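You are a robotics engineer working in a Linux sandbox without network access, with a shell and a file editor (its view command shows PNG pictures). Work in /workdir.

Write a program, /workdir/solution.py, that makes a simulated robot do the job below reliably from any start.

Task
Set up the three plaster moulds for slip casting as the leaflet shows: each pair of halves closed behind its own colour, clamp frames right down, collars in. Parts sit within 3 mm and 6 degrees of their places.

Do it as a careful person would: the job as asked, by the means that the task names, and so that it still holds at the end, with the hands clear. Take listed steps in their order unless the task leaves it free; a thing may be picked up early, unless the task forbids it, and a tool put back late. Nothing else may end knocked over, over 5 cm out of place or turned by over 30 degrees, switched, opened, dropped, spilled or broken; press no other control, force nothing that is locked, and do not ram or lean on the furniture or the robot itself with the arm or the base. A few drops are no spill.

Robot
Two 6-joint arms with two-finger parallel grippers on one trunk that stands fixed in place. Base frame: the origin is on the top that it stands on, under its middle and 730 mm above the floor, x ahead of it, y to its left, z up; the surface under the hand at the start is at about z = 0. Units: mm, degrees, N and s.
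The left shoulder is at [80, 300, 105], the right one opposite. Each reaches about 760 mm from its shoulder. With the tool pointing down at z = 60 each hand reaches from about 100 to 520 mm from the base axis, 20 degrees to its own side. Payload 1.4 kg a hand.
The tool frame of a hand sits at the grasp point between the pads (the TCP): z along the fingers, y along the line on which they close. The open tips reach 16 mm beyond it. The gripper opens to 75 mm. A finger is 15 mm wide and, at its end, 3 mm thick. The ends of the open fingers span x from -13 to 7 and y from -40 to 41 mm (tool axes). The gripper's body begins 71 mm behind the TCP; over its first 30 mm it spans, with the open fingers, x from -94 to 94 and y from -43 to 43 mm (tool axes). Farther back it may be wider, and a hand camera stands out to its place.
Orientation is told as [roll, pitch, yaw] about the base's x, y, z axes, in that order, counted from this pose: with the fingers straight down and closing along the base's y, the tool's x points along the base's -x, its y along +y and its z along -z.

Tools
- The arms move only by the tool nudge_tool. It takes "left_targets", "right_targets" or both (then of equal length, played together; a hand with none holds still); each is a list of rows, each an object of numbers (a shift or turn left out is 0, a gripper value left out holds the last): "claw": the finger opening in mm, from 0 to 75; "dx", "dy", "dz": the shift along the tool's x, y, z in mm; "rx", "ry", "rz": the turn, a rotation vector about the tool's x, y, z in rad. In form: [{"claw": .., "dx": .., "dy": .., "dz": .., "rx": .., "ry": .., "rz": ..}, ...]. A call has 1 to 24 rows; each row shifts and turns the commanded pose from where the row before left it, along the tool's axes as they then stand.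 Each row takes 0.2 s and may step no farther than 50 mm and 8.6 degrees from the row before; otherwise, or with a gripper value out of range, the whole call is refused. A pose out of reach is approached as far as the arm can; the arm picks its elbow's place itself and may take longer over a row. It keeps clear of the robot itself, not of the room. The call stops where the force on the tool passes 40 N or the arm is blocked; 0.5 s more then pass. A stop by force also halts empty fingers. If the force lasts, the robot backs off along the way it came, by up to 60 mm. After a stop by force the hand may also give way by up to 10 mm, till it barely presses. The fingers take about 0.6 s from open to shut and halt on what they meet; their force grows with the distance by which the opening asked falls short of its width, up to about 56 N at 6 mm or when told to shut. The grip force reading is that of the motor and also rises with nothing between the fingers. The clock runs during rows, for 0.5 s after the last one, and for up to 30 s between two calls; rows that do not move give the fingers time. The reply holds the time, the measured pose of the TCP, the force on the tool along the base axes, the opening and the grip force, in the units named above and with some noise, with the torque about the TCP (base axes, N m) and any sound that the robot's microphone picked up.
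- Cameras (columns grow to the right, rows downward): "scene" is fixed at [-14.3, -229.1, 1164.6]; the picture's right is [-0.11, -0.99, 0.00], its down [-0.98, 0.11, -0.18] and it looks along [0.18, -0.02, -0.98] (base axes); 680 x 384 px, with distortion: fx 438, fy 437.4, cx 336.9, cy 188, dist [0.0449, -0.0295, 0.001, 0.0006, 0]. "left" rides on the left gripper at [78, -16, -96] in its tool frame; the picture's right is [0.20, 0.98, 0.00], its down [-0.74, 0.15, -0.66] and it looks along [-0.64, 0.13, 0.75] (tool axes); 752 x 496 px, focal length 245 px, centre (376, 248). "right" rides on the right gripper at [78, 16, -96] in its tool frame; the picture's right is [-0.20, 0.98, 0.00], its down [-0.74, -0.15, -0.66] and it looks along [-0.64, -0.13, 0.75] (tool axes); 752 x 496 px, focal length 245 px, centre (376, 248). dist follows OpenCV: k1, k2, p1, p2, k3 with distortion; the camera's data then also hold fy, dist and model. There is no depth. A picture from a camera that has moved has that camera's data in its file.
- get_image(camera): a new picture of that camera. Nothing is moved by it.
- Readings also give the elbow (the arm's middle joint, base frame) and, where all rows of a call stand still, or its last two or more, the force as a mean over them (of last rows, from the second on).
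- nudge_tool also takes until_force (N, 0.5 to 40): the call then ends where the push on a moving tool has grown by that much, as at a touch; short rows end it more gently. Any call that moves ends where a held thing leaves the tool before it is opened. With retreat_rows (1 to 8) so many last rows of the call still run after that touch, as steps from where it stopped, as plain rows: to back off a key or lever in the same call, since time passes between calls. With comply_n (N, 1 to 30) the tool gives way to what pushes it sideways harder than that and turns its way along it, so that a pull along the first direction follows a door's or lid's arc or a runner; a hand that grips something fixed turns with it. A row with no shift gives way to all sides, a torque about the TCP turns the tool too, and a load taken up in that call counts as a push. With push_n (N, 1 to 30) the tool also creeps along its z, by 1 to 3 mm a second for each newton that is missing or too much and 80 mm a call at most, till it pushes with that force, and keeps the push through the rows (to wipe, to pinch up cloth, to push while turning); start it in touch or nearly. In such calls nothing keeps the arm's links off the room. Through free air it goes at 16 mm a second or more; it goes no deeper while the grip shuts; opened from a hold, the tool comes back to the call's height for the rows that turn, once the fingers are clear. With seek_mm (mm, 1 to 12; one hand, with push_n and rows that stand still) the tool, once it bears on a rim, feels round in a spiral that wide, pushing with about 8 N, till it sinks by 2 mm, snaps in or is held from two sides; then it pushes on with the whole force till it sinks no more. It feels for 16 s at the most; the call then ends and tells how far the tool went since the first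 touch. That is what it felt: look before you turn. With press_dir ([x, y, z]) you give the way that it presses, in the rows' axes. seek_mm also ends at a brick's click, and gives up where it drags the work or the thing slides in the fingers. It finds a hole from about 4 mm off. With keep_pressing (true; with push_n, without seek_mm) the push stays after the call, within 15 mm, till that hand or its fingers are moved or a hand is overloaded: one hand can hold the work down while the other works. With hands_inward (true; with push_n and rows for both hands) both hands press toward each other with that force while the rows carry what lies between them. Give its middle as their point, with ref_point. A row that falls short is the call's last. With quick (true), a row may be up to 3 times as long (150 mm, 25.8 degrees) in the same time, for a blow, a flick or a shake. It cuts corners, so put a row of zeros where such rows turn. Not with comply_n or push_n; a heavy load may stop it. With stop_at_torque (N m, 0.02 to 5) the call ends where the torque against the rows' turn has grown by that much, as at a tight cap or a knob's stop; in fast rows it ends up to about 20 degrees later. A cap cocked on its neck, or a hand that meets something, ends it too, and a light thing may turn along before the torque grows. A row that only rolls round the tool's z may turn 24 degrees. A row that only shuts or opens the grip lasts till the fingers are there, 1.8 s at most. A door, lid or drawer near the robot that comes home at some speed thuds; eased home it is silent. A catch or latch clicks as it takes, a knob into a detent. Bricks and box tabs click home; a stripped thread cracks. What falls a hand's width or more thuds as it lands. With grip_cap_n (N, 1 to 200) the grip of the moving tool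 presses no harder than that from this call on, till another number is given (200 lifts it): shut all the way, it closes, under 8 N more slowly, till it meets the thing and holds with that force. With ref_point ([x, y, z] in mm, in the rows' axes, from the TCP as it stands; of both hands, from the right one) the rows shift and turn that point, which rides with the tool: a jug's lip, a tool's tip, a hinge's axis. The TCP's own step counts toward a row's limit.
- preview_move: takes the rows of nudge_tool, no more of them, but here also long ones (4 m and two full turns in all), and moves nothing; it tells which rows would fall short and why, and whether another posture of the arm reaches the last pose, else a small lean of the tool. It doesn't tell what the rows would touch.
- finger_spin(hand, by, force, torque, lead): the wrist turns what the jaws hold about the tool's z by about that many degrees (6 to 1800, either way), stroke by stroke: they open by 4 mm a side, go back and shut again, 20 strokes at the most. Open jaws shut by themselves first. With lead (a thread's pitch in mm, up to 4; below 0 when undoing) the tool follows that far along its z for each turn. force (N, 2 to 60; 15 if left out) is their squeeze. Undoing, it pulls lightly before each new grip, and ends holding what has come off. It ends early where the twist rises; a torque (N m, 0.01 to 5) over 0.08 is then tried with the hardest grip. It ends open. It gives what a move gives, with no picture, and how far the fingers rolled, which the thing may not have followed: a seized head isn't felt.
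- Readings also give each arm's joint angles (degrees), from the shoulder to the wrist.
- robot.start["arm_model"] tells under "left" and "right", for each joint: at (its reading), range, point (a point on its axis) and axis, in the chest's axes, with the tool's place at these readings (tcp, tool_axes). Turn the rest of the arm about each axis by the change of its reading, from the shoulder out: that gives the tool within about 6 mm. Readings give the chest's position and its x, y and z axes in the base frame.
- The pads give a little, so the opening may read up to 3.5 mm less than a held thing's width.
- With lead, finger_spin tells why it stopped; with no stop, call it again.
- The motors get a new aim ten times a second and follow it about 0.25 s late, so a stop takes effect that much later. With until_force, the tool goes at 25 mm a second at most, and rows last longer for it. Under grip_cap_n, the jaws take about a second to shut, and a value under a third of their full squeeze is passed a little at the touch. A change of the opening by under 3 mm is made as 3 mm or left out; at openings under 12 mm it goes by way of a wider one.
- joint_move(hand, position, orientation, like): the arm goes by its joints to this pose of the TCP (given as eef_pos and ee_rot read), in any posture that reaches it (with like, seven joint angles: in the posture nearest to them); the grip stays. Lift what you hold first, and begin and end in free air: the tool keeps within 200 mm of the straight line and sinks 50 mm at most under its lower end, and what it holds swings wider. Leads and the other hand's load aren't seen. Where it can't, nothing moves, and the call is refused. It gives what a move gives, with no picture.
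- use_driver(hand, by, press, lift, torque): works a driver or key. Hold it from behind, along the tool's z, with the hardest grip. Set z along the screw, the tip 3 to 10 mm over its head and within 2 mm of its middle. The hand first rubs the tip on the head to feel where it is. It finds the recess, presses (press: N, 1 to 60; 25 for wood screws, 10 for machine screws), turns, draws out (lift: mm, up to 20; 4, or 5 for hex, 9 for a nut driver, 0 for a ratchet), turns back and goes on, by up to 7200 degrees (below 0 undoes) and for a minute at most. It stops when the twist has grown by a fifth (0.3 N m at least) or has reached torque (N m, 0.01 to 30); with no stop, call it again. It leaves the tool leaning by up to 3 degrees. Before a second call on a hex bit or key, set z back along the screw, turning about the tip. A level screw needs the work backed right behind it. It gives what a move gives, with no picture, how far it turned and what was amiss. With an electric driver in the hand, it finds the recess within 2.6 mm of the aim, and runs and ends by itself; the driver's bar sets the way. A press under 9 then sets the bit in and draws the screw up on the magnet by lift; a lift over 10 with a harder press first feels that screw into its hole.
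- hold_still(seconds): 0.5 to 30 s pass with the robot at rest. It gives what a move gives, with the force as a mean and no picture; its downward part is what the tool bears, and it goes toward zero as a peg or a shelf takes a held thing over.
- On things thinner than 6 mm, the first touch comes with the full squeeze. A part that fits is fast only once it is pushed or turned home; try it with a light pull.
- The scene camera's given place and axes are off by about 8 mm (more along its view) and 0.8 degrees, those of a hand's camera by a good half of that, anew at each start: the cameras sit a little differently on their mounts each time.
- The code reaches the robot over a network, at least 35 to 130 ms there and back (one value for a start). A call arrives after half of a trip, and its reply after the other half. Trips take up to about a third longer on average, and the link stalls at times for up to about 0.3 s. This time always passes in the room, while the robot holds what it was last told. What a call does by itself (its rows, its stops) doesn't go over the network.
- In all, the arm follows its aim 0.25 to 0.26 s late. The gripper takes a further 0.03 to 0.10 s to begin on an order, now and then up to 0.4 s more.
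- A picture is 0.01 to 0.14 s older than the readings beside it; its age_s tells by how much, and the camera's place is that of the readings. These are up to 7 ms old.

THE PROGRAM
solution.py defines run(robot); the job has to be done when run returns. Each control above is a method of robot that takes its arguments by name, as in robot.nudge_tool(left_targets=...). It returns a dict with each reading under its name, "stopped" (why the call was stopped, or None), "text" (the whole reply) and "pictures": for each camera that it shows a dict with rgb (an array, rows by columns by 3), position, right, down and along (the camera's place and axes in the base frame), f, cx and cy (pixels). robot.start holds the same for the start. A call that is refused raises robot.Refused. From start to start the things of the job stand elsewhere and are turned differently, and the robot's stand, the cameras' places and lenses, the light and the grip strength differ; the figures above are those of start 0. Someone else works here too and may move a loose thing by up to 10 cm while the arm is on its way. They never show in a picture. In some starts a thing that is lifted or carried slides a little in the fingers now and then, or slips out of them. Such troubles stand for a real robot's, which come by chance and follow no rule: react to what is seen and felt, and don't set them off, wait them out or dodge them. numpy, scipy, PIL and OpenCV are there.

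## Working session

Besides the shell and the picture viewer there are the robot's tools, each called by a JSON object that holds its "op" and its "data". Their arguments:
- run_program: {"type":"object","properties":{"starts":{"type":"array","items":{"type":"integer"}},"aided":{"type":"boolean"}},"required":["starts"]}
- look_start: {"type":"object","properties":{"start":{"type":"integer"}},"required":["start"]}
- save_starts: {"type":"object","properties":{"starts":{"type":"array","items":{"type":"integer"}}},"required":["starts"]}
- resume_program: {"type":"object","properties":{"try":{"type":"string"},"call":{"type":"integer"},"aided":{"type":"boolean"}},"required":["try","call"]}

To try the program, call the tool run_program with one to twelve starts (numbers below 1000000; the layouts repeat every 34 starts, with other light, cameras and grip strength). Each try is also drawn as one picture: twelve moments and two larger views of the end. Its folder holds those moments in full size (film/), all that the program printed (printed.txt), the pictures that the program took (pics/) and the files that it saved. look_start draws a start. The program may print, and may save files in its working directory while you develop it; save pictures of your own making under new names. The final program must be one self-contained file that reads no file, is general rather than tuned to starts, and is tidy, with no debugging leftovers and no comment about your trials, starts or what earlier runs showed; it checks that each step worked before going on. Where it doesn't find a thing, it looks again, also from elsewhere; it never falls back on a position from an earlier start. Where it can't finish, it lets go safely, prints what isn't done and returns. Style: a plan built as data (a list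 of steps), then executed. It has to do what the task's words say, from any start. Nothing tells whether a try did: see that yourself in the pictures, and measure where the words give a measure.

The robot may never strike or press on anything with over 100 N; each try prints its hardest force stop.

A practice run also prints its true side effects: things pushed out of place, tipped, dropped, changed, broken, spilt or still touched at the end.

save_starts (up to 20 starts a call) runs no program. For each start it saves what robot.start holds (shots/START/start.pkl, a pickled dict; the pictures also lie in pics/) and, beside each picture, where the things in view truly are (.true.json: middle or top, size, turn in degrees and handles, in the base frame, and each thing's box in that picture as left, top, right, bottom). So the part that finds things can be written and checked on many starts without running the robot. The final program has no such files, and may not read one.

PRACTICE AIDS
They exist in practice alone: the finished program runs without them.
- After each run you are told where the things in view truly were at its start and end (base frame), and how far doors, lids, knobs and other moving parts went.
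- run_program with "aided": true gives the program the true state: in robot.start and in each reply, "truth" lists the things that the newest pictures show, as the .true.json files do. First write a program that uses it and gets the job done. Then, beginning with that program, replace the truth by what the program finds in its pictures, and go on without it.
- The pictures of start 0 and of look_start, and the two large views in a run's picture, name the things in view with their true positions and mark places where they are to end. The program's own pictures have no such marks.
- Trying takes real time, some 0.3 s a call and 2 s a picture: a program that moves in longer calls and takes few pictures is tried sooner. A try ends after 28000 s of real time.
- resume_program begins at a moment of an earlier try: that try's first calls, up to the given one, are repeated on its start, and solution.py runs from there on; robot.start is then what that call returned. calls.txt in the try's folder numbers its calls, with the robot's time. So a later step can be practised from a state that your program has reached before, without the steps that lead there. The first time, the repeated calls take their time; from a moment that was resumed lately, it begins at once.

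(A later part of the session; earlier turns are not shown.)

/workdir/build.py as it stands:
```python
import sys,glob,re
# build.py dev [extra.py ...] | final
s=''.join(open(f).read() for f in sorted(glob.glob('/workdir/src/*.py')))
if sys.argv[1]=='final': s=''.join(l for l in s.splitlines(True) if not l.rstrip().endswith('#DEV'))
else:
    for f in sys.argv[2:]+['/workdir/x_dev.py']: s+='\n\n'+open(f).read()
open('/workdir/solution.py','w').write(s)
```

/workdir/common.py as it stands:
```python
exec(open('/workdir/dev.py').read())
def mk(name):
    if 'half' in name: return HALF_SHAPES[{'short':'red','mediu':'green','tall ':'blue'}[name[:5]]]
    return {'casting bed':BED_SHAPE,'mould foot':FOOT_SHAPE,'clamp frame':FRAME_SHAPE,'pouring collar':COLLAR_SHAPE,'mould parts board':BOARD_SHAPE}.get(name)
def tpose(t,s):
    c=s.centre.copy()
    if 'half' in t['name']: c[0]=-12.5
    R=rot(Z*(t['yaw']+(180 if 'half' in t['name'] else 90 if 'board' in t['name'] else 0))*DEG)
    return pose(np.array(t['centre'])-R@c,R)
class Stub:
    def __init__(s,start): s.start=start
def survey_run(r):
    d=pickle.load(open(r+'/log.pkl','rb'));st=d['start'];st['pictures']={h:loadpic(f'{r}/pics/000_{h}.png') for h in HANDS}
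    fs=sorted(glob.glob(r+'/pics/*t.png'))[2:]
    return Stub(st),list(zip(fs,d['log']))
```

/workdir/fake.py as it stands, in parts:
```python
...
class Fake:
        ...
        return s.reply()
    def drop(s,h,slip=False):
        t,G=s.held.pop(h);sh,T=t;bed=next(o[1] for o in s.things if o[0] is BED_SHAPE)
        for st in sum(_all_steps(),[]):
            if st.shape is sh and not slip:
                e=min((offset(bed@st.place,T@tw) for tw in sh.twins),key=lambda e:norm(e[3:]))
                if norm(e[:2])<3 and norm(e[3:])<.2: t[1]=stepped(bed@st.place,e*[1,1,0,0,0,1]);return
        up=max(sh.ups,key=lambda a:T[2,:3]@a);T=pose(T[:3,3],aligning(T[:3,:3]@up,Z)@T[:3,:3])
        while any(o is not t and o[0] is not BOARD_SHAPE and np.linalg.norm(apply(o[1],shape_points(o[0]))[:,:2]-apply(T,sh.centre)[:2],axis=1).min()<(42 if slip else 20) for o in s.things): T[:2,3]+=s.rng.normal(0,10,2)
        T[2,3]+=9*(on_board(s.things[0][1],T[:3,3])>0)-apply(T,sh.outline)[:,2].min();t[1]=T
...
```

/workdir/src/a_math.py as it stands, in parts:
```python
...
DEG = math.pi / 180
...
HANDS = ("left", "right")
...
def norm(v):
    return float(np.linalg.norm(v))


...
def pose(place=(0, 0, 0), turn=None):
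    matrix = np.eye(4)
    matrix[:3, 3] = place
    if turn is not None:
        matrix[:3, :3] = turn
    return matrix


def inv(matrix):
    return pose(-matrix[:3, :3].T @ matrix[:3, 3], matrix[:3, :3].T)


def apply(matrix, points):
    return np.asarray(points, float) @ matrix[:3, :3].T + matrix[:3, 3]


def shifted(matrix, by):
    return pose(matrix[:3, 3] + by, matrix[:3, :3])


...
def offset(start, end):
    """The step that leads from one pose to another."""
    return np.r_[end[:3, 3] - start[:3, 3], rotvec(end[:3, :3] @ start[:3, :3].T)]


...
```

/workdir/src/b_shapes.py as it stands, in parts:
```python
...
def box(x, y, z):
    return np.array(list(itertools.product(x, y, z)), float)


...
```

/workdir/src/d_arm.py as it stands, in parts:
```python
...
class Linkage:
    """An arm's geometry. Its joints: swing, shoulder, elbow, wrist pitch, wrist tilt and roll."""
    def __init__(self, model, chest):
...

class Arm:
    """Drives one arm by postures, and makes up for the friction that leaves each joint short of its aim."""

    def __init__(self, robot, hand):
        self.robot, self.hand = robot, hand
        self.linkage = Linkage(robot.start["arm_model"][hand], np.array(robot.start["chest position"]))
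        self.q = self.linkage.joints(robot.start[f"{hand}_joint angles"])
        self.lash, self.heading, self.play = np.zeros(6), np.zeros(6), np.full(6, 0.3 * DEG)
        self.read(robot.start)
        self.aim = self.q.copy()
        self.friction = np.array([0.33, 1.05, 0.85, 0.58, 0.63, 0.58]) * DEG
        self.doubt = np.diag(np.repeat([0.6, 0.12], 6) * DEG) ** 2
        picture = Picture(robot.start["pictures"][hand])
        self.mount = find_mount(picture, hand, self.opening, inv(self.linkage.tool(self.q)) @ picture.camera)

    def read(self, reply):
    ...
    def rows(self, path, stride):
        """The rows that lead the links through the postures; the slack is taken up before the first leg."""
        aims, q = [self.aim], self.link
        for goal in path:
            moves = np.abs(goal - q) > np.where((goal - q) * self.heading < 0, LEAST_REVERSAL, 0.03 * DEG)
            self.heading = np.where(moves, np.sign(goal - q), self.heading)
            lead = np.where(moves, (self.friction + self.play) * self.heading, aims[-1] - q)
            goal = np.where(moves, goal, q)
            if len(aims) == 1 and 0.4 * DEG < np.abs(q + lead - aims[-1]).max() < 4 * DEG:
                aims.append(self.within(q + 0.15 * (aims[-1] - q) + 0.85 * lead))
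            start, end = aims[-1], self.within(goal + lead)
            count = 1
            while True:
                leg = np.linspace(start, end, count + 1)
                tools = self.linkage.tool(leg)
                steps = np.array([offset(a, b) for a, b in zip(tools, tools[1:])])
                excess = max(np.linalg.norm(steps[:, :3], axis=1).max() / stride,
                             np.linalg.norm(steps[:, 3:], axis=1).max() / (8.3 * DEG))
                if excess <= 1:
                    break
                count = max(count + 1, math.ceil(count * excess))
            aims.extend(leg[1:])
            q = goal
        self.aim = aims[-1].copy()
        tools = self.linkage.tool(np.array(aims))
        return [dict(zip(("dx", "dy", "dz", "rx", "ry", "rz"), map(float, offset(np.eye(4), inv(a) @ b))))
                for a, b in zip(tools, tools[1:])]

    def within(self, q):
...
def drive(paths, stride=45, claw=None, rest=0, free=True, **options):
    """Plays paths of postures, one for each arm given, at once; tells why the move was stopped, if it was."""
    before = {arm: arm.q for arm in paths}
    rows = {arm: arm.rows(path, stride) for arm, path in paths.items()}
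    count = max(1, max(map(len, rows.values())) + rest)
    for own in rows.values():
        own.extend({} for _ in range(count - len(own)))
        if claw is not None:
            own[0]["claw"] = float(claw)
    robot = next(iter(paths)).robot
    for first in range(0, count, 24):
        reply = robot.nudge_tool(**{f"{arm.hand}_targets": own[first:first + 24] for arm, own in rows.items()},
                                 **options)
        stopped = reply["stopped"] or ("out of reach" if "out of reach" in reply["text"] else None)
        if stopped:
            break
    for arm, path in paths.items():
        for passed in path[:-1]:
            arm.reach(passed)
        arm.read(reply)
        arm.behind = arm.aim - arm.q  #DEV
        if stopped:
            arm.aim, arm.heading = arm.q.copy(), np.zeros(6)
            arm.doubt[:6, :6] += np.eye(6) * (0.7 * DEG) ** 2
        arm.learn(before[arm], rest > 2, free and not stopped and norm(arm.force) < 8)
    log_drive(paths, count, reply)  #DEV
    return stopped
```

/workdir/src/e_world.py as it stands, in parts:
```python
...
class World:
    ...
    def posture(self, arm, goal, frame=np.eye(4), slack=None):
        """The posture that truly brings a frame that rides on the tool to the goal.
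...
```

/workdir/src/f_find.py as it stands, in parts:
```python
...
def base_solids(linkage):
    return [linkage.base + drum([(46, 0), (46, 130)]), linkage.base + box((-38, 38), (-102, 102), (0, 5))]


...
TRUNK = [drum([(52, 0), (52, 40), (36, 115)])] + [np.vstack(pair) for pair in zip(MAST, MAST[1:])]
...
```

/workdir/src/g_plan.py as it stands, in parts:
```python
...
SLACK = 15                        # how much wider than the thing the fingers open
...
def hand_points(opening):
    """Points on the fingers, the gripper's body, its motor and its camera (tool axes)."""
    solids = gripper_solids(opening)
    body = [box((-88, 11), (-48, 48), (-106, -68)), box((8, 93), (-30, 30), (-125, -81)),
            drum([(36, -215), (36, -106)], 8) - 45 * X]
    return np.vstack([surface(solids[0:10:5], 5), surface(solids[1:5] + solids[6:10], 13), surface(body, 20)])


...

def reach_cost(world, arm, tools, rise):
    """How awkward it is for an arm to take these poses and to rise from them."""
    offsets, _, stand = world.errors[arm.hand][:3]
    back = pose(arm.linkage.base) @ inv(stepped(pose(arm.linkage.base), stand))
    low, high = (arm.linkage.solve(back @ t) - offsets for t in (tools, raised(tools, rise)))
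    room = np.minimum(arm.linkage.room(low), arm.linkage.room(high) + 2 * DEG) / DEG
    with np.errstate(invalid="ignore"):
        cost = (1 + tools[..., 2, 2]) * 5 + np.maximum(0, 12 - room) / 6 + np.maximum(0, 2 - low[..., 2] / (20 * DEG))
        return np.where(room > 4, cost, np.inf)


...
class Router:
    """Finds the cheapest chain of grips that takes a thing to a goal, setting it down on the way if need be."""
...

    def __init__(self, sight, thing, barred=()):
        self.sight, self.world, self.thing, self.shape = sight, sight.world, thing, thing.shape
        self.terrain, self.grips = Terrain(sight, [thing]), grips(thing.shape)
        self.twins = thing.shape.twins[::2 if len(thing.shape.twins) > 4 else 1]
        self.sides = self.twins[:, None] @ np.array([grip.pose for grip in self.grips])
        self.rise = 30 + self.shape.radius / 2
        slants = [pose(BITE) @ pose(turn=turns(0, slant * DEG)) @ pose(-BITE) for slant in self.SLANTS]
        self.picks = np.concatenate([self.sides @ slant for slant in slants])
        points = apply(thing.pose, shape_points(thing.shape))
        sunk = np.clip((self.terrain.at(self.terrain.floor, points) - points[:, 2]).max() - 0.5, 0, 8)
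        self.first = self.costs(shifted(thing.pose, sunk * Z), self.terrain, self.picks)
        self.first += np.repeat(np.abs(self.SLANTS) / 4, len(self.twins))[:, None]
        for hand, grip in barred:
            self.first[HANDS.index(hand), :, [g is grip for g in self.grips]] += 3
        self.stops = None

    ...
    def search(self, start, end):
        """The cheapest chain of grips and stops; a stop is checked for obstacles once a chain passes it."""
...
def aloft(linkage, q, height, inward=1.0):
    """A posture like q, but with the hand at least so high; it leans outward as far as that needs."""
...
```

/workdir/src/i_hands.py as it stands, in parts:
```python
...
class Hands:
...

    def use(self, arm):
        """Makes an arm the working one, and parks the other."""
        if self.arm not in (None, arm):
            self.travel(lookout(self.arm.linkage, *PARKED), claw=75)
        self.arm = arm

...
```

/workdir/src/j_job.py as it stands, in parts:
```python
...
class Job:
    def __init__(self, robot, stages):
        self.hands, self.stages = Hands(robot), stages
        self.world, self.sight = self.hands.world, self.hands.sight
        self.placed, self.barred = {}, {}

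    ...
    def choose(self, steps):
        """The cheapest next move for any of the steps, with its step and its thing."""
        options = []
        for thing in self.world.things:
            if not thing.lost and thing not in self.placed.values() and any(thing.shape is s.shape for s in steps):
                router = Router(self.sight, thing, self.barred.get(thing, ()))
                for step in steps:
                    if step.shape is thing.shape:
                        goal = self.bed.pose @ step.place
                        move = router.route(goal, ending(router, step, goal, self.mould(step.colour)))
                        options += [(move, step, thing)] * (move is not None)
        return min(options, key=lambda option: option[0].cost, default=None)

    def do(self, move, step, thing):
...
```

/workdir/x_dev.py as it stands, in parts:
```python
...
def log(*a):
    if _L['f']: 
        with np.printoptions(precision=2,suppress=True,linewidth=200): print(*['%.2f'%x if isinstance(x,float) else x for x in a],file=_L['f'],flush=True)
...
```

```bash
cd /workdir; cat > t_guard.py <<'EOF'
import re
exec(open('/workdir/common.py').read())
P=pickle.load(open('/workdir/runs/014_start110/probe.pkl','rb'));st=pickle.load(open('runs/014_start110/log.pkl','rb'))['start']
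L=Linkage(st['arm_model']['left'],np.array(st['chest position']));H=hand_points(75)
def dist(solids,pts):
    d=np.min([(pts@p[:,:3].T+p[:,3]).max(1) for p in map(hull,solids)],0);return d.min(),d.argmin()
rows=[]
for sw,roll,o,lean,T,t in P:
    m=re.search(r'\(row (\d): (.*?); short by ([\d.]+)',t)
    if m and m[1]=='1': continue
    S=shifted(T[2],Z*(float(m[3]) if m else 0));W=apply(S,H);a,b=dist(base_solids(L)[:1],W),dist(TRUNK,W);c=dist(base_solids(L)[1:],W)
    rows.append((bool(m),a[0],b[0],c[0]))
    if m and (sw in(0,-55,-85,-100)) and lean==0: print(sw,roll,o,'z%.0f'%S[2,3],'base %.0f'%a[0],H[a[1]].round(),W[a[1]].round(),'trunk %.0f'%b[0],H[b[1]].round(),W[b[1]].round(),'plate %.0f'%c[0])
R=np.array(rows);ok=R[R[:,0]==0]
print('ok nearest',np.sort(ok[:,1])[:20].round(),np.sort(ok[:,2])[:20].round(),np.sort(ok[:,3])[:20].round())
EOF
python t_guard.py
```

```text
0 -100 90 z57 base 24 [-55.  63. -72.] [130. 300. 129.] trunk 212 [ 93.  30. -81.] [188. 160. 138.] plate 58
0 -50 90 z104 base 14 [  7.  55. -36.] [119. 296. 140.] trunk 191 [ 93. -30. -81.] [129. 176. 185.] plate 83
0 0 110 z95 base 46 [ 68.  30. -81.] [102. 330. 176.] trunk 250 [  7. -63. -55.] [163. 237. 150.] plate 74
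0 0 130 z76 base 27 [ 68.  30. -81.] [122. 330. 157.] trunk 255 [ 93. -30. -81.] [ 97. 270. 157.] plate 85
0 50 90 z100 base 14 [  7. -55. -36.] [119. 304. 136.] trunk 252 [-75. -63. -55.] [166. 236. 155.] plate 79
-55 0 130 z79 base 30 [ 68.  30. -81.] [120. 266. 160.] trunk 123 [-92. -63. -64.] [136.  82. 143.] plate 58
-55 0 150 z57 base 13 [ 93.   8. -81.] [ 99. 258. 138.] trunk 116 [-75. -63. -55.] [138.  80. 112.] plate 36
-85 -50 130 z75 base 47 [  7.  63. -80.] [ 69. 208. 155.] trunk 51 [-49. -63. -64.] [ 43.  73. 139.] plate 54
-85 -50 190 z34 base 101 [  93.   30. -125.] [-15. 170. 159.] trunk -1 [-11. -63. -64.] [17. 34. 98.] plate 63
-85 -50 220 z86 base 129 [  93.   30. -125.] [-12. 140. 211.] trunk -7 [  7. -40.  16.] [18. 34. 70.] plate 95
-85 0 130 z78 base 29 [ 68.  30. -81.] [ 95. 241. 159.] trunk 45 [-92. -63. -64.] [ 17.  74. 142.] plate 57
-85 0 150 z58 base 13 [ 93.   8. -81.] [ 72. 244. 139.] trunk 23 [-92. -63. -64.] [ 18.  54. 122.] plate 37
-85 0 190 z53 base 50 [  93.   -8. -108.] [ 61. 203. 162.] trunk -3 [-82. -63. -59.] [ 21.  24. 112.] plate 76
-85 0 220 z54 base 79 [  93.   -8. -108.] [ 63. 173. 162.] trunk -9 [-62. -59. -46.] [26. 14. 99.] plate 104
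-85 0 250 z64 base 108 [  93.  -14. -125.] [ 60. 143. 189.] trunk -7 [-50. -55. -36.] [ 31.  -3. 100.] plate 132
-85 0 280 z66 base 137 [  93.  -14. -125.] [ 63. 113. 191.] trunk -4 [-16. -49. -22.] [37.  1. 88.] plate 142
-85 50 130 z75 base 47 [  7. -63. -80.] [ 67. 208. 155.] trunk 64 [-92.  38. -64.] [ 68.  66. 139.] plate 54
-85 50 250 z59 base 151 [  93.  -30. -125.] [161. 125. 184.] trunk -0 [-75. -63. -55.] [ 19.  30. 114.] plate 110
-85 50 280 z61 base 180 [  93.  -30. -125.] [164.  95. 186.] trunk -3 [-62. -59. -46.] [ 34.   6. 107.] plate 137
-85 100 130 z16 base 61 [-67. -63. -72.] [ 58. 191.  88.] trunk 29 [-92.  63. -64.] [22. 68. 80.] plate 28
-85 100 190 z44 base 119 [-75. -63. -55.] [ 55. 132.  99.] trunk -7 [-92.  63. -64.] [ 27.   9. 108.] plate 76
-85 100 220 z44 base 147 [-75. -63. -55.] [ 58. 102.  99.] trunk -4 [-92.  48. -64.] [ 31.  -6. 108.] plate 96
-100 -100 150 z20 base 80 [-80.  63. -72.] [ 62. 172.  92.] trunk 5 [-24. -63. -64.] [ 6. 46. 84.] plate 40
-100 -100 170 z66 base 99 [-82.  63. -59.] [ 60. 152. 125.] trunk -1 [-27. -51. -27.] [ 6. 38. 93.] plate 65
-100 -50 130 z44 base 48 [  7.  63. -80.] [ 45. 209. 124.] trunk 17 [-92. -63. -64.] [ 12.  52. 108.] plate 23
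-100 -50 150 z40 base 68 [  7.  63. -80.] [ 41. 189. 120.] trunk -4 [-92. -63. -64.] [  9.  32. 104.] plate 24
-100 -50 170 z76 base 88 [  7.  63. -80.] [ 38. 169. 156.] trunk -2 [-92. -63. -64.] [  5.  12. 140.] plate 55
-100 0 130 z76 base 27 [ 68.  30. -81.] [ 79. 233. 157.] trunk 57 [-88. -13. -68.] [  9.  88. 144.] plate 55
-100 0 150 z56 base 12 [ 93.   8. -81.] [ 57. 243. 137.] trunk 34 [-88. -13. -68.] [  6.  68. 124.] plate 35
-100 0 170 z51 base 32 [ 93.   8. -81.] [ 54. 223. 132.] trunk 13 [-88. -13. -68.] [  2.  48. 119.] plate 51
-100 0 190 z55 base 51 [  93.    8. -125.] [ 51. 203. 180.] trunk 5 [-92. -38. -64.] [-26.  29. 119.] plate 70
-100 50 130 z75 base 48 [  7. -63. -80.] [ 43. 209. 155.] trunk 24 [-92.  63. -64.] [ 20.  50. 139.] plate 54
-100 50 170 z60 base 85 [  93.  -30. -125.] [127. 184. 185.] trunk -1 [-92.  63. -64.] [ 13.  11. 124.] plate 48
-100 50 190 z104 base 103 [  93.  -30. -125.] [123. 164. 229.] trunk -4 [-92.  48. -64.] [  2.   4. 168.] plate 83
-100 100 170 z54 base 102 [-92. -63. -80.] [ -1. 165. 134.] trunk -4 [-34.  59. -55.] [ 12.  30. 109.] plate 68
ok nearest [24. 26. 26. 26. 26. 27. 27. 28. 29. 29. 30. 30. 32. 32. 43. 43. 45. 45. 45. 45.] [-24. -22. -21. -17. -15. -14. -13. -11. -11.  -9.  -9.  -7.  -7.  -6.  -6.  -6.  -5.  -5.  -5.  -5.] [10. 13. 14. 15. 16. 17. 17. 18. 18. 20. 20. 20. 21. 22. 22. 22. 22. 22. 22. 22.]
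```

```bash
cd /workdir; cat > t_guard.py <<'EOF'
import re
exec(open('/workdir/common.py').read())
P=pickle.load(open('/workdir/runs/014_start110/probe.pkl','rb'));st=pickle.load(open('runs/014_start110/log.pkl','rb'))['start']
L=Linkage(st['arm_model']['left'],np.array(st['chest position']));H=hand_points(75)
def dist(solids,pts): return np.min([(pts@p[:,:3].T+p[:,3]).max(1) for p in map(hull,solids)],0).min()
D=[]
for sw,roll,o,lean,T,t in P:
    m=re.search(r'\(row (\d): (.*?); short by ([\d.]+)',t)
    if m and m[1]=='1': continue
    z=float(m[3]) if m else 0
    for dz,bad in ([(z+6,0),(z-6,1)] if m else [(0,0),(30,0)]):
        S=shifted(T[2],Z*dz)
        if dist(TRUNK,apply(S,H))>12: D.append((S,bad,(sw,roll,o,lean)))
S=np.array([d[0] for d in D]);bad=np.array([d[1] for d in D])>0
def pred(p):
    r,h,bx,by,bz,cx,cy,cz,fy=p
    pts=np.vstack([box((-92,7),(-fy,fy),(-72,16)),box((cx,),(-cy,0,cy),(cz,)),box((-45,),(-fy,fy),(-72,-30,16))])
    W=pts@S[:,:3,:3].transpose(0,2,1)+S[:,None,:3,3]-L.base
    return ((np.hypot(W[...,0],W[...,1])<r)&(W[...,2]<h)|(np.abs(W[...,0])<bx)&(np.abs(W[...,1])<by)&(W[...,2]<bz)).any(1)
p=np.array([72,160,50,114,59,93,30,-81,63.]);rng=np.random.default_rng(0);f=lambda p:((pred(p)!=bad)*(1+bad)).sum()
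for i in range(6000):
    q=p+rng.normal(size=9)*5*(rng.random(9)<.4)
    if f(q)<=f(p) and q[-1]>55 and q[-1]<70: p=q
print(p,len(D),bad.sum(),'missed',[D[i][2] for i in np.flatnonzero(bad&~pred(p))],'false',[D[i][2] for i in np.flatnonzero(~bad&pred(p))])
EOF
python t_guard.py
```

```text
[ 59.47 160.85  37.69 110.05  57.61 103.29  -1.53 -87.28  58.25] 552 74 missed [(0, -100, 90, 0), (0, 0, 110, 0), (-55, 0, 190, 15), (-55, 50, 130, 15), (-55, 100, 130, 15), (-70, 0, 190, 15), (-70, 50, 150, 15), (-70, 100, 130, 15), (-85, -50, 150, 15), (-85, 50, 150, 15), (-85, 100, 130, 0), (-100, -50, 150, 15), (-100, 0, 190, 15), (-100, 50, 150, 15), (-115, -100, 130, 15), (-115, -50, 130, 15), (-115, 50, 130, 0), (-115, 50, 130, 15), (-130, -100, 130, 15), (-130, 0, 190, 15)] false [(0, -50, 90, 0), (0, -50, 110, 15), (0, 50, 90, 0), (0, 50, 110, 15), (-55, 0, 150, 0), (-55, 0, 170, 15), (-70, -100, 130, 15), (-70, -50, 130, 0), (-70, -50, 130, 15), (-70, 0, 150, 0), (-70, 0, 150, 15), (-70, 0, 170, 15), (-70, 50, 130, 0), (-70, 50, 130, 15), (-85, 0, 150, 0), (-85, 0, 170, 15), (-85, 50, 130, 15), (-100, -50, 130, 0), (-100, -50, 130, 15), (-100, 0, 150, 0), (-100, 0, 170, 15), (-100, 50, 130, 15), (-115, 0, 150, 0), (-115, 0, 170, 15), (-130, 0, 150, 0), (-130, 0, 150, 15), (-130, 0, 170, 15)]
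```

```bash
cd /workdir; python - <<'EOF'
p='src/d_arm.py';s=open(p).read()
s=s.replace("free and not stopped and norm(arm.force) < 8)","free and rest > 1 and not stopped and norm(arm.force) < 8)")
s=s.replace("""        self.aim = self.q.copy()
        self.friction""","""        self.aim, self.shunned = self.q.copy(), []
        self.friction""")
s=s.replace("""        tools = self.linkage.tool(np.array(aims))
        return [dict(zip(("dx", "dy", "dz", "rx", "ry", "rz"), map(float, offset(np.eye(4), inv(a) @ b))))
                for a, b in zip(tools, tools[1:])]
""","""        return as_rows(self.linkage.tool(np.array(aims)))
""")
s=s.replace('''class Arm:
''','''def as_rows(tools):
    return [dict(zip(("dx", "dy", "dz", "rx", "ry", "rz"), map(float, offset(np.eye(4), inv(a) @ b))))
            for a, b in zip(tools, tools[1:])]


class Arm:
''')
open(p,'w').write(s)

p='src/g_plan.py';s=open(p).read()
s=s.replace('''def reach_cost(world''','''HAND_BOUNDS = np.vstack([box((-92, -45, 7), (-63, 63), (-72, 16)), box((100,), (-25, 0, 25), (-85,))])


def crowding(arm, tools):
    """The cost of poses that come close to the arm's own stand, or to poses that did not work out."""
    x, y, z = np.moveaxis(HAND_BOUNDS @ tools[:, :3, :3].transpose(0, 2, 1) + tools[:, None, :3, 3]
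                          - arm.linkage.base, -1, 0)
    cost = 4.0 * ((np.hypot(x, y) < 75) & (z < 170) | (np.abs(x) < 50) & (np.abs(y) < 115) & (z < 65)).any(1)
    for tool, penalty in arm.shunned:
        alike = (tools[:, :3, :3] * tool[:3, :3]).sum((1, 2)) > 1 + 2 * math.cos(13 * DEG)
        cost += np.where(alike & (np.linalg.norm(tools[:, :3, 3] - tool[:3, 3], axis=1) < 15), penalty, 0)
    return cost


def reach_cost(world''')
s=s.replace("return np.where(room > 4, cost, np.inf)","return np.where(room > 4, cost + crowding(arm, tools), np.inf)")
s=s.replace("def __init__(self, sight, thing, barred=()):","def __init__(self, sight, thing):")
s=s.replace("""        for hand, grip in barred:
            self.first[HANDS.index(hand), :, [g is grip for g in self.grips]] += 3
""","")
open(p,'w').write(s)

p='src/i_hands.py';s=open(p).read()
s=s.replace('''    def use(self, arm):''','''    def permits(self, arm, tool, opening):
        """Whether the arm can take a pose without meeting the robot's own body; if not, it shuns that pose."""
        q = self.world.posture(arm, shifted(tool, -7 * Z))
        knots = [arm.aim, *(aloft(arm.linkage, end, 200, 0) for end in (arm.aim, q)), aloft(arm.linkage, q, 120), q]
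        rows = as_rows(arm.linkage.tool(np.vstack([np.linspace(a, b, 6) for a, b in zip(knots, knots[1:])])))
        rows[0]["claw"] = min(75, opening)
        text = arm.robot.preview_move(**{f"{arm.hand}_targets": rows})["text"]
        if "body" in text and "last pose" in text:
            log("== shun", arm.hand, tool[:3, 3].round(), text[:200])  #DEV
            arm.shunned.append((tool, np.inf))
            return False
        return True

    def use(self, arm):''')
open(p,'w').write(s)

p='src/j_job.py';s=open(p).read()
s=s.replace("self.placed, self.barred = {}, {}","self.placed = {}").replace("Router(self.sight, thing, self.barred.get(thing, ()))","Router(self.sight, thing)")
s=s.replace('''        return min(options, key=lambda option: option[0].cost, default=None)
''','''        if not options:
            return None
        move, step, thing = min(options, key=lambda option: option[0].cost)
        ends = thing.pose @ move.pick, move.goal @ move.grip.pose
        if all(self.hands.permits(move.arm, tool, move.grip.width + SLACK) for tool in ends):
            return move, step, thing
        return self.choose(steps)
''')
open(p,'w').write(s)
p='fake.py';s=open(p).read()
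s=s.replace("    def drop(s","    def preview_move(s,**k): return dict(text='every row is in reach')\n    def drop(s")
open(p,'w').write(s)
EOF
grep -n "Router(" t_plan.py t_why.py; python build.py dev; python lint.py | grep -v "unused local"; export OMP_NUM_THREADS=1 OPENBLAS_NUM_THREADS=1; timeout 100 python fake.py 110; grep "==" /tmp/f110/log.txt | head
```

```text
t_plan.py:16:                        r=routers.setdefault(t,None) or Router(S,t);routers[t]=r;goal=bed.pose@st.place
t_plan.py:24:                r=Router(S,t);goal=bed.pose@st.place;m=r.route(goal,ending(r,st,goal,[p for s,p in done.items() if s.colour==st.colour]))
t_why.py:3:    W=S.world;r=Router(S,t);R=r.reach(t.pose[None],r.picks)[0];print(desc(t),'yaw',round(math.degrees(math.atan2(t.pose[1,1],t.pose[0,1]))))
unused top: ['half_shape', 'run']
unused methods: []
long lines: [892, 1126, 1230, 1463, 1539, 1565, 1834, 2032, 2035, 2037, 2038, 2042, 2043, 2045, 2053]
== SCENE missing ['frame', 'collar']
== SCENE missing ['collar']
== DO foot of the blue mould left True 0.00 [  5. 138.  12.] 0
== RESULT foot of the blue mould [0.4 -0.7 0.3 -0.3 -0.4 -0.6]
== SCENE missing ['collar']
```

{"op": "run_program", "data": {"starts": [102,110,108]}}

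```text
start 102: the program ran to its end; ended at 357 s after 264 calls; force stops 0; side effects: none; picture: runs/015_start102/film.png
truly, at the start (base frame, mm): casting bed middle [108.0, -158.0, 17.0], turned 169.0 degrees; mould foot middle [104.0, -34.0, 17.0], turned 43.0 degrees; short mould half middle [285.0, -539.0, 32.0], turned -91.0 degrees; clamp frame middle [184.0, -578.0, 17.0], turned -91.0 degrees; pouring collar middle [385.0, -131.0, 22.0], turned 4.0 degrees; mould foot middle [170.0, -659.0, 18.0], turned 78.0 degrees; tall mould half middle [192.0, -464.0, 44.0], turned -72.0 degrees; tall mould half middle [260.0, 139.0, 44.0], turned 10.0 degrees; clamp frame middle [386.0, -492.0, 17.0], turned -91.0 degrees; pouring collar middle [394.0, 23.0, 22.0], turned -91.0 degrees; mould foot middle [178.0, 159.0, 19.0], turned 15.0 degrees; medium mould half middle [308.0, -645.0, 38.0], turned 33.0 degrees; medium mould half middle [294.0, 43.0, 38.0], turned -91.0 degrees; clamp frame middle [384.0, -587.0, 17.0], turned -91.0 degrees; pouring collar middle [377.0, 111.0, 22.0], turned -68.0 degrees; mould parts board middle [290.0, -250.0, 5.0], turned -91.0 degrees
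truly, at the end (base frame, mm): casting bed middle [108.0, -158.0, 17.0], turned 169.0 degrees; mould foot middle [4.0, -141.0, 26.0], turned 170.0 degrees; short mould half middle [196.0, -37.0, 32.0], turned -105.0 degrees; short mould half middle [285.0, -539.0, 32.0], turned -91.0 degrees; clamp frame middle [184.0, -578.0, 17.0], turned -91.0 degrees; mould foot middle [210.0, -179.0, 36.0], turned -100.0 degrees; tall mould half middle [192.0, -464.0, 44.0], turned -72.0 degrees; tall mould half middle [260.0, 139.0, 44.0], turned 10.0 degrees; clamp frame middle [386.0, -492.0, 17.0], turned -91.0 degrees; mould foot middle [106.0, -162.0, 34.0], turned -101.0 degrees; medium mould half middle [308.0, -645.0, 38.0], turned 33.0 degrees; medium mould half middle [295.0, 43.0, 38.0], turned -91.0 degrees; clamp frame middle [384.0, -587.0, 17.0], turned -91.0 degrees; pouring collar middle [377.0, 111.0, 22.0], turned -68.0 degrees; mould parts board middle [290.0, -250.0, 5.0], turned -91.0 degrees; mould leaflet middle [577.0, -245.0, 133.0], turned -89.0 degrees
CRASH

start 110: the program ran to its end; ended at 587 s after 447 calls; force stops 0; side effects: none; picture: runs/015_start110/film.png
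truly, at the start (base frame, mm): casting bed middle [230.0, 2.0, 18.0], turned 171.0 degrees; mould foot middle [-9.0, 137.0, 12.0], turned 5.0 degrees; short mould half middle [227.0, 255.0, 32.0], turned 153.0 degrees; clamp frame middle [205.0, -280.0, 17.0], turned -90.0 degrees; pouring collar middle [419.0, 153.0, 22.0], turned -34.0 degrees; mould foot middle [205.0, -138.0, 21.0], turned 117.0 degrees; tall mould half middle [305.0, -176.0, 44.0], turned 90.0 degrees; tall mould half middle [305.0, 401.0, 44.0], turned -90.0 degrees; clamp frame middle [405.0, -190.0, 17.0], turned -90.0 degrees; pouring collar middle [420.0, 327.0, 22.0], turned 170.0 degrees; mould foot middle [120.0, 433.0, 17.0], turned -137.0 degrees; medium mould half middle [305.0, -256.0, 38.0], turned -134.0 degrees; medium mould half middle [305.0, 343.0, 38.0], turned -90.0 degrees; clamp frame middle [427.0, -289.0, 17.0], turned -143.0 degrees; pouring collar middle [405.0, 400.0, 22.0], turned -90.0 degrees; mould parts board middle [305.0, 50.0, 5.0], turned -90.0 degrees
truly, at the end (base frame, mm): casting bed middle [230.0, 2.0, 18.0], turned 171.0 degrees; mould foot middle [125.0, 15.0, 32.0], turned 81.0 degrees; short mould half middle [227.0, 255.0, 32.0], turned 153.0 degrees; short mould half middle [212.0, -367.0, 29.0], turned -128.0 degrees; clamp frame middle [205.0, -280.0, 17.0], turned -90.0 degrees; pouring collar middle [419.0, 153.0, 22.0], turned -34.0 degrees; mould foot middle [230.0, -2.0, 32.0], turned 171.0 degrees; tall mould half middle [244.0, -4.0, 73.0], turned -8.0 degrees; tall mould half middle [305.0, 401.0, 44.0], turned -90.0 degrees; clamp frame middle [405.0, -190.0, 17.0], turned -90.0 degrees; pouring collar middle [420.0, 327.0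, 22.0], turned 170.0 degrees; mould foot middle [334.0, -19.0, 32.0], turned 81.0 degrees; medium mould half middle [305.0, -256.0, 38.0], turned -134.0 degrees; medium mould half middle [138.0, 12.0, 67.0], turned -10.0 degrees; clamp frame middle [427.0, -289.0, 17.0], turned -143.0 degrees; pouring collar middle [405.0, 400.0, 22.0], turned -90.0 degrees

start 108: the program ran to its end; ended at 280 s after 196 calls; force stops 0; side effects: none; picture: runs/015_start108/film.png
truly, at the start (base frame, mm): casting bed middle [276.0, -39.0, 18.0], turned -24.0 degrees; mould foot middle [54.0, 145.0, 12.0], turned -6.0 degrees; short mould half middle [355.0, 234.0, 32.0], turned 90.0 degrees; short mould half middle [210.0, -427.0, 15.0], turned 84.0 degrees; clamp frame middle [255.0, -330.0, 17.0], turned -90.0 degrees; pouring collar middle [468.0, 119.0, 22.0], turned -32.0 degrees; mould foot middle [219.0, -220.0, 21.0], turned -16.0 degrees; tall mould half middle [363.0, -449.0, 35.0], turned 57.0 degrees; tall mould half middle [355.0, 351.0, 44.0], turned -90.0 degrees; clamp frame middle [455.0, -240.0, 17.0], turned -90.0 degrees; pouring collar middle [455.0, 275.0, 22.0], turned -90.0 degrees; mould foot middle [253.0, 408.0, 19.0], turned 97.0 degrees; medium mould half middle [363.0, -297.0, 38.0], turned 77.0 degrees; medium mould half middle [355.0, 293.0, 38.0], turned -90.0 degrees; clamp frame middle [455.0, -335.0, 17.0], turned -90.0 degrees; pouring collar middle [466.0, 343.0, 22.0], turned 28.0 degrees
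truly, at the end (base frame, mm): casting bed middle [276.0, -39.0, 18.0], turned -24.0 degrees; mould foot middle [54.0, 145.0, 12.0], turned -6.0 degrees; short mould half middle [355.0, 234.0, 32.0], turned 90.0 degrees; short mould half middle [210.0, -427.0, 15.0], turned 84.0 degrees; clamp frame middle [255.0, -330.0, 17.0], turned -90.0 degrees; pouring collar middle [468.0, 119.0, 22.0], turned -32.0 degrees; mould foot middle [180.0, 6.0, 32.0], turned -114.0 degrees; tall mould half middle [363.0, -449.0, 35.0], turned 57.0 degrees; tall mould half middle [355.0, 351.0, 44.0], turned -90.0 degrees; clamp frame middle [455.0, -240.0, 17.0], turned -90.0 degrees; pouring collar middle [455.0, 275.0, 22.0], turned -90.0 degrees; mould foot middle [277.0, -36.0, 32.0], turned -24.0 degrees; medium mould half middle [363.0, -297.0, 38.0], turned 77.0 degrees; medium mould half middle [281.0, 263.0, 38.0], turned -89.0 degrees; clamp frame middle [455.0, -335.0, 17.0], turned -90.0 degrees; pouring collar middle [466.0, 343.0, 22.0], turned 28.0 degrees
```

```bash
cd /workdir; for s in 102 110 108; do echo "--- $s"; grep -n "==" runs/015_start$s/log.txt | cut -c1-200; done; tail -12 runs/015_start102/log.txt
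```

```text
--- 102
25:== SCENE missing []
26:== DO foot of the red mould right True 0.70 [ 178. -659.   18.] 10
81:== RESULT foot of the red mould [0.3 -1.0 -0.9 -0.0 -0.1 0.2]
82:== DO foot of the green mould right True 0.90 [106. -33.  16.] 10
254:== RESULT foot of the green mould [-0.6 -0.9 0.6 -0.4 0.5 0.2]
255:== DO foot of the blue mould left True 1.80 [178. 161.  18.] 10
278:== TROUBLE the foot slipped out
296:== SCENE missing []
297:== DO foot of the blue mould left True 1.50 [176. 165.  19.] 10
486:== RESULT foot of the blue mould [1.0 0.9 4.3 6.4 -0.7 -0.3]
487:== TROUBLE the foot of the blue mould does not sit right
490:== CRASH Traceback (most recent call last):
520:== END cpu 72.48
--- 110
25:== SCENE missing []
26:== DO foot of the blue mould right True 0.00 [ 218. -138.   20.] 0
88:== RESULT foot of the blue mould [-0.3 -0.6 -0.9 0.6 0.2 0.6]
89:== DO foot of the green mould left True 0.00 [  3. 138.  12.] 0
153:== RESULT foot of the green mould [0.4 0.6 -0.8 0.7 -1.0 0.3]
154:== shun left [132. 433.  31.] left hand would fall short: row 22, 23 (row 22: the arm would meet the robot's body; short by 9.0 mm and 0.0 degrees; no clear posture reaches the last pose from here
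155:== DO foot of the red mould left False 5.30 [133. 434.  17.] 20
197:== DO foot of the red mould left True 0.60 [118. 503.  12.] 10
295:== RESULT foot of the red mould [-1.3 0.8 -0.8 0.2 0.4 0.1]
296:== DO left half of the green mould left True 0.30 [318. 343.  39.] 10
380:== RESULT left half of the green mould [-7.7 2.2 0.3 0.1 -0.2 0.0]
381:== TROUBLE the left half of the green mould does not sit right
384:== DO left half of the green mould left True 0.30 [159.  11.  68.] 10
457:== RESULT left half of the green mould [-0.4 1.5 0.8 0.3 0.3 0.1]
458:== DO left half of the blue mould right True 0.40 [ 317. -174.   45.] 10
547:== RESULT left half of the blue mould [-8.8 -1.7 0.6 0.5 0.1 0.8]
548:== TROUBLE the left half of the blue mould does not sit right
551:== DO left half of the blue mould right True 0.60 [266.  -2.  75.] 10
625:== RESULT left half of the blue mould [-3.7 0.9 -0.0 0.3 0.3 0.4]
626:== TROUBLE the left half of the blue mould does not sit right
629:== DO left half of the blue mould right True 0.60 [260.  -4.  74.] 10
701:== RESULT left half of the blue mould [-8.9 -0.2 1.0 0.5 0.1 0.7]
702:== TROUBLE the left half of the blue mould does not sit right
705:== DO left half of the blue mould right True 0.70 [266.  -4.  75.] 10
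775:== RESULT left half of the blue mould [-3.8 1.8 0.4 0.3 0.1 0.0]
776:== TROUBLE the left half of the blue mould does not sit right
779:== DO left half of the blue mould right True 0.70 [260.  -5.  75.] 10
845:== RESULT left half of the blue mould [-2.6 0.4 -0.3 0.7 0.8 1.0]
846:== TROUBLE the left half of the blue mould does not sit right
851:== END cpu 124.76
--- 108
25:== SCENE missing []
26:== DO foot of the red mould right True 0.00 [ 208. -220.   20.] 0
77:== RESULT foot of the red mould [-1.0 -0.1 0.4 0.7 0.6 -0.2]
78:== shun right [ 44. 145.  25.] right hand would fall short: row 15, 16, 17, 18, 19, 20, 21, 22, 23 (row 15: the arm would meet the robot's body; short by 64.0 mm and 2.0 degrees; no clear posture r
79:== DO foot of the blue mould left True 0.10 [246. 408.  19.] 0
140:== RESULT foot of the blue mould [0.0 0.7 -0.4 0.1 0.6 -0.4]
141:== shun right [ 46. 145.  26.] right hand would fall short: row 16, 17, 18, 19, 20, 21, 22, 23 (row 16: the arm would meet the robot's body; short by 58.0 mm and 2.0 degrees; no clear posture reac
142:== DO foot of the green mould right True 1.30 [ 44. 146.  12.] 20
151:== TROUBLE the right arm was stopped: out of reach
154:== shun right [ 48. 145.  26.] right hand would fall short: row 21, 22, 23 (row 21: the arm would meet the robot's body; short by 21.0 mm and 0.0 degrees; no clear posture reaches the last pose fr
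155:== shun right [ 42. 146.  26.] right hand would fall short: row 14, 15, 16, 17, 18, 19, 20, 21, 22, 23 (row 14: the arm would meet the robot's body; short by 29.0 mm and 1.0 degrees; no clear post
156:== shun right [ 50. 145.  26.] right hand would fall short: row 20, 21, 22, 23 (row 20: the arm would meet the robot's body; short by 3.0 mm and 0.0 degrees; no clear posture reaches the last pose
157:== shun right [ 43. 144.  26.] right hand would fall short: row 14, 15, 16, 17, 18, 19, 20, 21, 22, 23 (row 14: the arm would meet the robot's body; short by 12.0 mm and 0.0 degrees; no clear post
158:== shun right [ 46. 144.  26.] right hand would fall short: row 21, 22, 23 (row 21: the arm would meet the robot's body; short by 14.0 mm and 0.0 degrees; no clear posture reaches the last pose fr
159:== shun right [ 48. 144.  26.] right hand would fall short: row 21, 22, 23 (row 21: the arm would meet the robot's body; short by 16.0 mm and 0.0 degrees; no clear posture reaches the last pose fr
160:== DO foot of the green mould left True 4.70 [ 45. 146.  12.] 10
178:== TROUBLE the left arm was stopped: out of reach
181:== shun left [ 41. 147.  26.] left hand would fall short: row 23 (row 23: the arm would meet the robot's body; short by 16.0 mm and 0.0 degrees; no clear posture reaches the last pose from here; i
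182:== shun left [ 45. 147.  26.] left hand would fall short: row 22, 23 (row 22: the arm would meet the robot's body; short by 11.0 mm and 0.0 degrees; no clear posture reaches the last pose from her
183:== shun left [ 40. 148.  27.] left hand would fall short: row 23 (row 23: the arm would meet the robot's body; short by 22.0 mm and 0.0 degrees; no clear posture reaches the last pose from here; i
184:== shun left [ 46. 147.  27.] left hand would fall short: row 23 (row 23: the arm would meet the robot's body; short by 19.0 mm and 0.0 degrees; no clear posture reaches the last pose from here; i
185:== shun right [ 49. 146.  27.] right hand would fall short: row 13, 14, 15, 16, 17, 18, 19, 20, 21, 22, 23 (row 13: the arm would meet the robot's body; short by 23.0 mm and 0.0 degrees; no clear 
186:== DO foot of the green mould left True 6.80 [ 43. 147.  12.] 30
216:== TROUBLE the fingers don't get down beside the foot
219:== shun right [ 47. 145.  30.] right hand would fall short: row 15, 16, 17, 18, 19, 20, 21, 22, 23 (row 15: the arm would meet the robot's body; short by 36.0 mm and 0.0 degrees; no clear posture 
220:== DO foot of the green mould left True 6.80 [ 42. 148.  13.] 30
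239:== TROUBLE the fingers can't be brought over the foot
242:== DO foot of the green mould left True 6.80 [ 43. 147.  12.] 30
266:== TROUBLE the fingers don't get down beside the foot
269:== DO foot of the green mould left True 6.80 [ 42. 147.  13.] 30
288:== TROUBLE the fingers can't be brought over the foot
293:== END cpu 78.08
    ~~~~~~~~~~~~^^
  File "solution.py", line 2002, in recover
    self.hands.rise(50)
    ~~~~~~~~~~~~~~~^^^^
  File "solution.py", line 1787, in rise
    self.go(path, stride=15, **options)
    ~~~~~~~^^^^^^^^^^^^^^^^^^^^^^^^^^^^
  File "solution.py", line 1677, in go
    raise Trouble(f"the {self.arm.hand} arm was stopped: {stopped}")
<run_path>.Trouble: the left arm was stopped: out of reach

== END cpu 72.48
```

```bash
cd /workdir; cat > lg.sh <<'EOF'
#!/bin/bash
# lg.sh run a b [regex-to-drop]
sed -n "$2,$3p" /workdir/runs/$1*/log.txt | grep -v "${4:-^confirm\|^load}" | sed -e 's/  */ /g' -e 's/\[ /[/g' -e 's/ behind.*h \[[-0-9 ]*\]//' -e 's/0\. /0 /g' -e 's/np.float64//' -e 's/array//g' | cut -c1-${5:-200}
EOF
chmod +x lg.sh; ./lg.sh 015_start102 82 175 "^confirm\|^load\|^look"; echo ...; ./lg.sh 015_start102 255 280 xx
```

```text
== DO foot of the green mould right True 0.90 [106. -33. 16.] 10
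travel right [([209., -182., 120.]), ([102., -35., 120.]), ([102., -35., 99.])]
 drive r 14 t119.7 F [0 0 1] w71.0 
steer [7.2 -3.4 -39.9 -0.6 -0.6 -0.8] [-0.96 1.64 7.23 -8.38 0.78 -0.09]
 drive r 8 t122.3 F [-1 0 0] w71.0 
aligned [-1.4 -0.3 -2.5 -0.1 -0.3 0.7]
steer [0.3 -2.1 -25.8 -0.1 -0.3 0.7] [0.21 1.29 4.45 -5.74 0.32 -0.47]
 drive r 7 t124.7 F [1 0 1] w71.0 
steer [-0.6 0.9 -2.9 -0.0 0.3 0.3] [0 0.6 0 -0.37 -0.34 -0.36]
 drive r 5 t126.7 F [0 1 0] w71.0 
aligned [-0.5 -0.4 -0.0 0.0 0.0 -0.0]
 drive r 5 t129.5 F [0 -1 2] w55.4 
closed 55.40 [-0.6 -0.0 -0.1 0.0 -0.0 -0.0]
 drive r 7 t131.6 F [0 0 -2] w55.4 
travel right [([106., -37., 145.]), ([83., -131., 145.]), ([11., -145., 145.]), ([11., -145., 145.]), ([11., -145., 67.])]
 drive r 34 t140.3 F [0 0 1] w55.4 
steer [2.0 3.3 -13.5 0.1 -0.6 -0.4] [-0.56 1.84 1.9 -3.46 0.57 -0.07]
 drive r 6 t142.5 F [-1 -1 1] w55.4 
steer [0.8 -0.6 1.5 -0.5 0.0 0.1] [0 0 0 0.27 0.1 -0.07]
 drive r 5 t144.5 F [0 0 0] w55.4 
steer [-0.3 0.4 1.9 -0.6 0.3 0.1] [0 -0.64 0 0.16 -0.03 -0.2 ]
 drive r 5 t146.5 F [-1 1 -1] w55.4 
steer [-0.5 0.2 -0.2 -1.2 0.2 0.1] [0 0 0 -0.05 -0.14 -0.25]
 drive r 5 t148.4 F [-1 1 0] w55.4 
steer [-0.6 0.0 -0.6 -1.5 0.2 0.1] [0 0 0 -0.04 -0.19 -0.28]
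 drive r 4 t150.2 F [-2 1 0] w55.4 
aligned [-0.3 0.8 -0.4 -1.1 0.2 -0.1]
steer [0.1 0.8 -8.9 -1.1 0.2 -0.1] [0 3.18 0 -1.17 0.13 0.11]
 drive r 6 t152.4 F [-2 -1 8] w55.4 
pressed 2 [-1.5 1.1 -4.4 0.6 1.6 -0.3]
steer [-1.8 1.1 2.1 0.6 1.6 -0.3] [0 -1.1 0 -0.18 -0.18 0.28]
 drive r 5 t154.4 F [-2 1 0] w55.4 
steer [1.2 -0.6 1.8 -0.8 -1.5 -0.7] [0 0 0 0.26 0.3 0.7 ]
 drive r 5 t156.4 F [-2 1 -1] w55.4 
steer [-0.1 -0.4 1.6 -1.2 -1.2 -0.2] [0 -0.44 0 0.23 -0.09 0.08]
 drive r 4 t158.2 F [-2 2 -1] w55.4 
steer [-2.3 0.8 -0.8 -0.4 0.6 0.0] [0 0 0 -0.43 -0.43 -0.11]
 drive r 5 t160.1 F [-2 1 0] w55.4 
steer [1.1 -0.7 1.5 -1.1 -1.7 0.0] [0 0 0 0.32 0.15 -0.07]
 drive r 5 t162.1 F [-1 0 0] w55.4 
aligned [0.1 0.5 1.1 -0.9 -1.4 0.1]
steer [0.4 0.5 -7.4 -0.9 -1.4 0.1] [0 2.69 0 -0.89 0.16 -0.09]
 drive r 6 t164.2 F [-1 -1 8] w55.4 
pressed 2 [-1.4 1.5 -3.9 0.7 0.9 0.1]
steer [-2.7 1.7 2.5 0.7 0.9 0.1] [0 -1.35 0 -0.27 -0.36 -0.18]
 drive r 5 t166.2 F [-2 2 0] w55.4 
steer [1.2 0.0 1.7 -0.6 -1.9 0.2] [0.7 1.61 -1.07 1.22 1.02 0.7 ]
 drive r 5 t168.1 F [2 -2 -2] w55.4 
steer [-1.3 -1.0 0.5 0.0 0.3 0.3] [0 0 0 -0.03 -0.55 -0.34]
 drive r 5 t170.3 F [2 -1 0] w55.4 
steer [0.8 1.1 0.8 0.4 0.0 0.4] [0 0 0 -0.05 0.36 -0.34]
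 drive r 5 t172.2 F [1 -2 -2] w55.4 
...
== DO foot of the blue mould left True 1.80 [178. 161. 18.] 10
travel right [([13., -144., 170.]), ([190., -409., 200.]), ([190., -409., 200.])]
 drive r 33 t217.1 F [0 0 -2] w75.1 
travel left [([192., 407., 199.]), ([174., 173., 120.]), ([174., 173., 97.])]
 drive l 14 t220.7 F [1 1 1] w71.0 
look 73 foot:93 board:97 blue:89 red:88 green:81 colla:78
confirm (0.9396512248168393, (1.4423451277749715))
steer [0.5 -6.3 -40.0 0.7 0.3 0.3] [-2.45 2.32 7.87 -9.7 -0.99 -2.55]
 drive l 8 t223.3 F [0 1 1] w71.0 
look 74 foot:90 board:88 red:74 green:84 colla:75
confirm (0.9085035771447778, (1.3583292757647825))
aligned [0.1 1.1 -0.6 -0.3 -0.4 0.2]
steer [1.6 -3.7 -23.0 -0.3 -0.4 0.2] [-0.86 1.63 4.64 -6.81 -0.25 -1.07]
 drive l 5 t225.3 F [0 1 1] w71.0 
look 75 foot:88 board:84 green:77
confirm (0.8819563016153519, (1.2942747894895503))
steer [-1.1 0.2 -2.5 0.0 0.3 0.0] [0 0.99 0 -0.06 0.18 0.04]
 drive l 5 t227.3 F [0 0 1] w71.0 
look 76 foot:89 board:82 green:78
aligned [-0.0 -0.3 0.0 -0.4 -0.3 0.1]
 drive l 5 t229.9 F [0 0 3] w55.4 
closed 55.40 [-0.1 0.0 -0.0 -0.0 0.2 0.0]
 drive l 7 t233.0 F [1 0 0] w7.5 stopped in row 7 (left hand): the held thing left the tool; the commanded pose is now the measured one
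== TROUBLE the foot slipped out
 drive l 4 t234.9 F [0 1 0] w74.8 
 drive l 5 t236.5 F [-1 -1 -2] w74.8 
```

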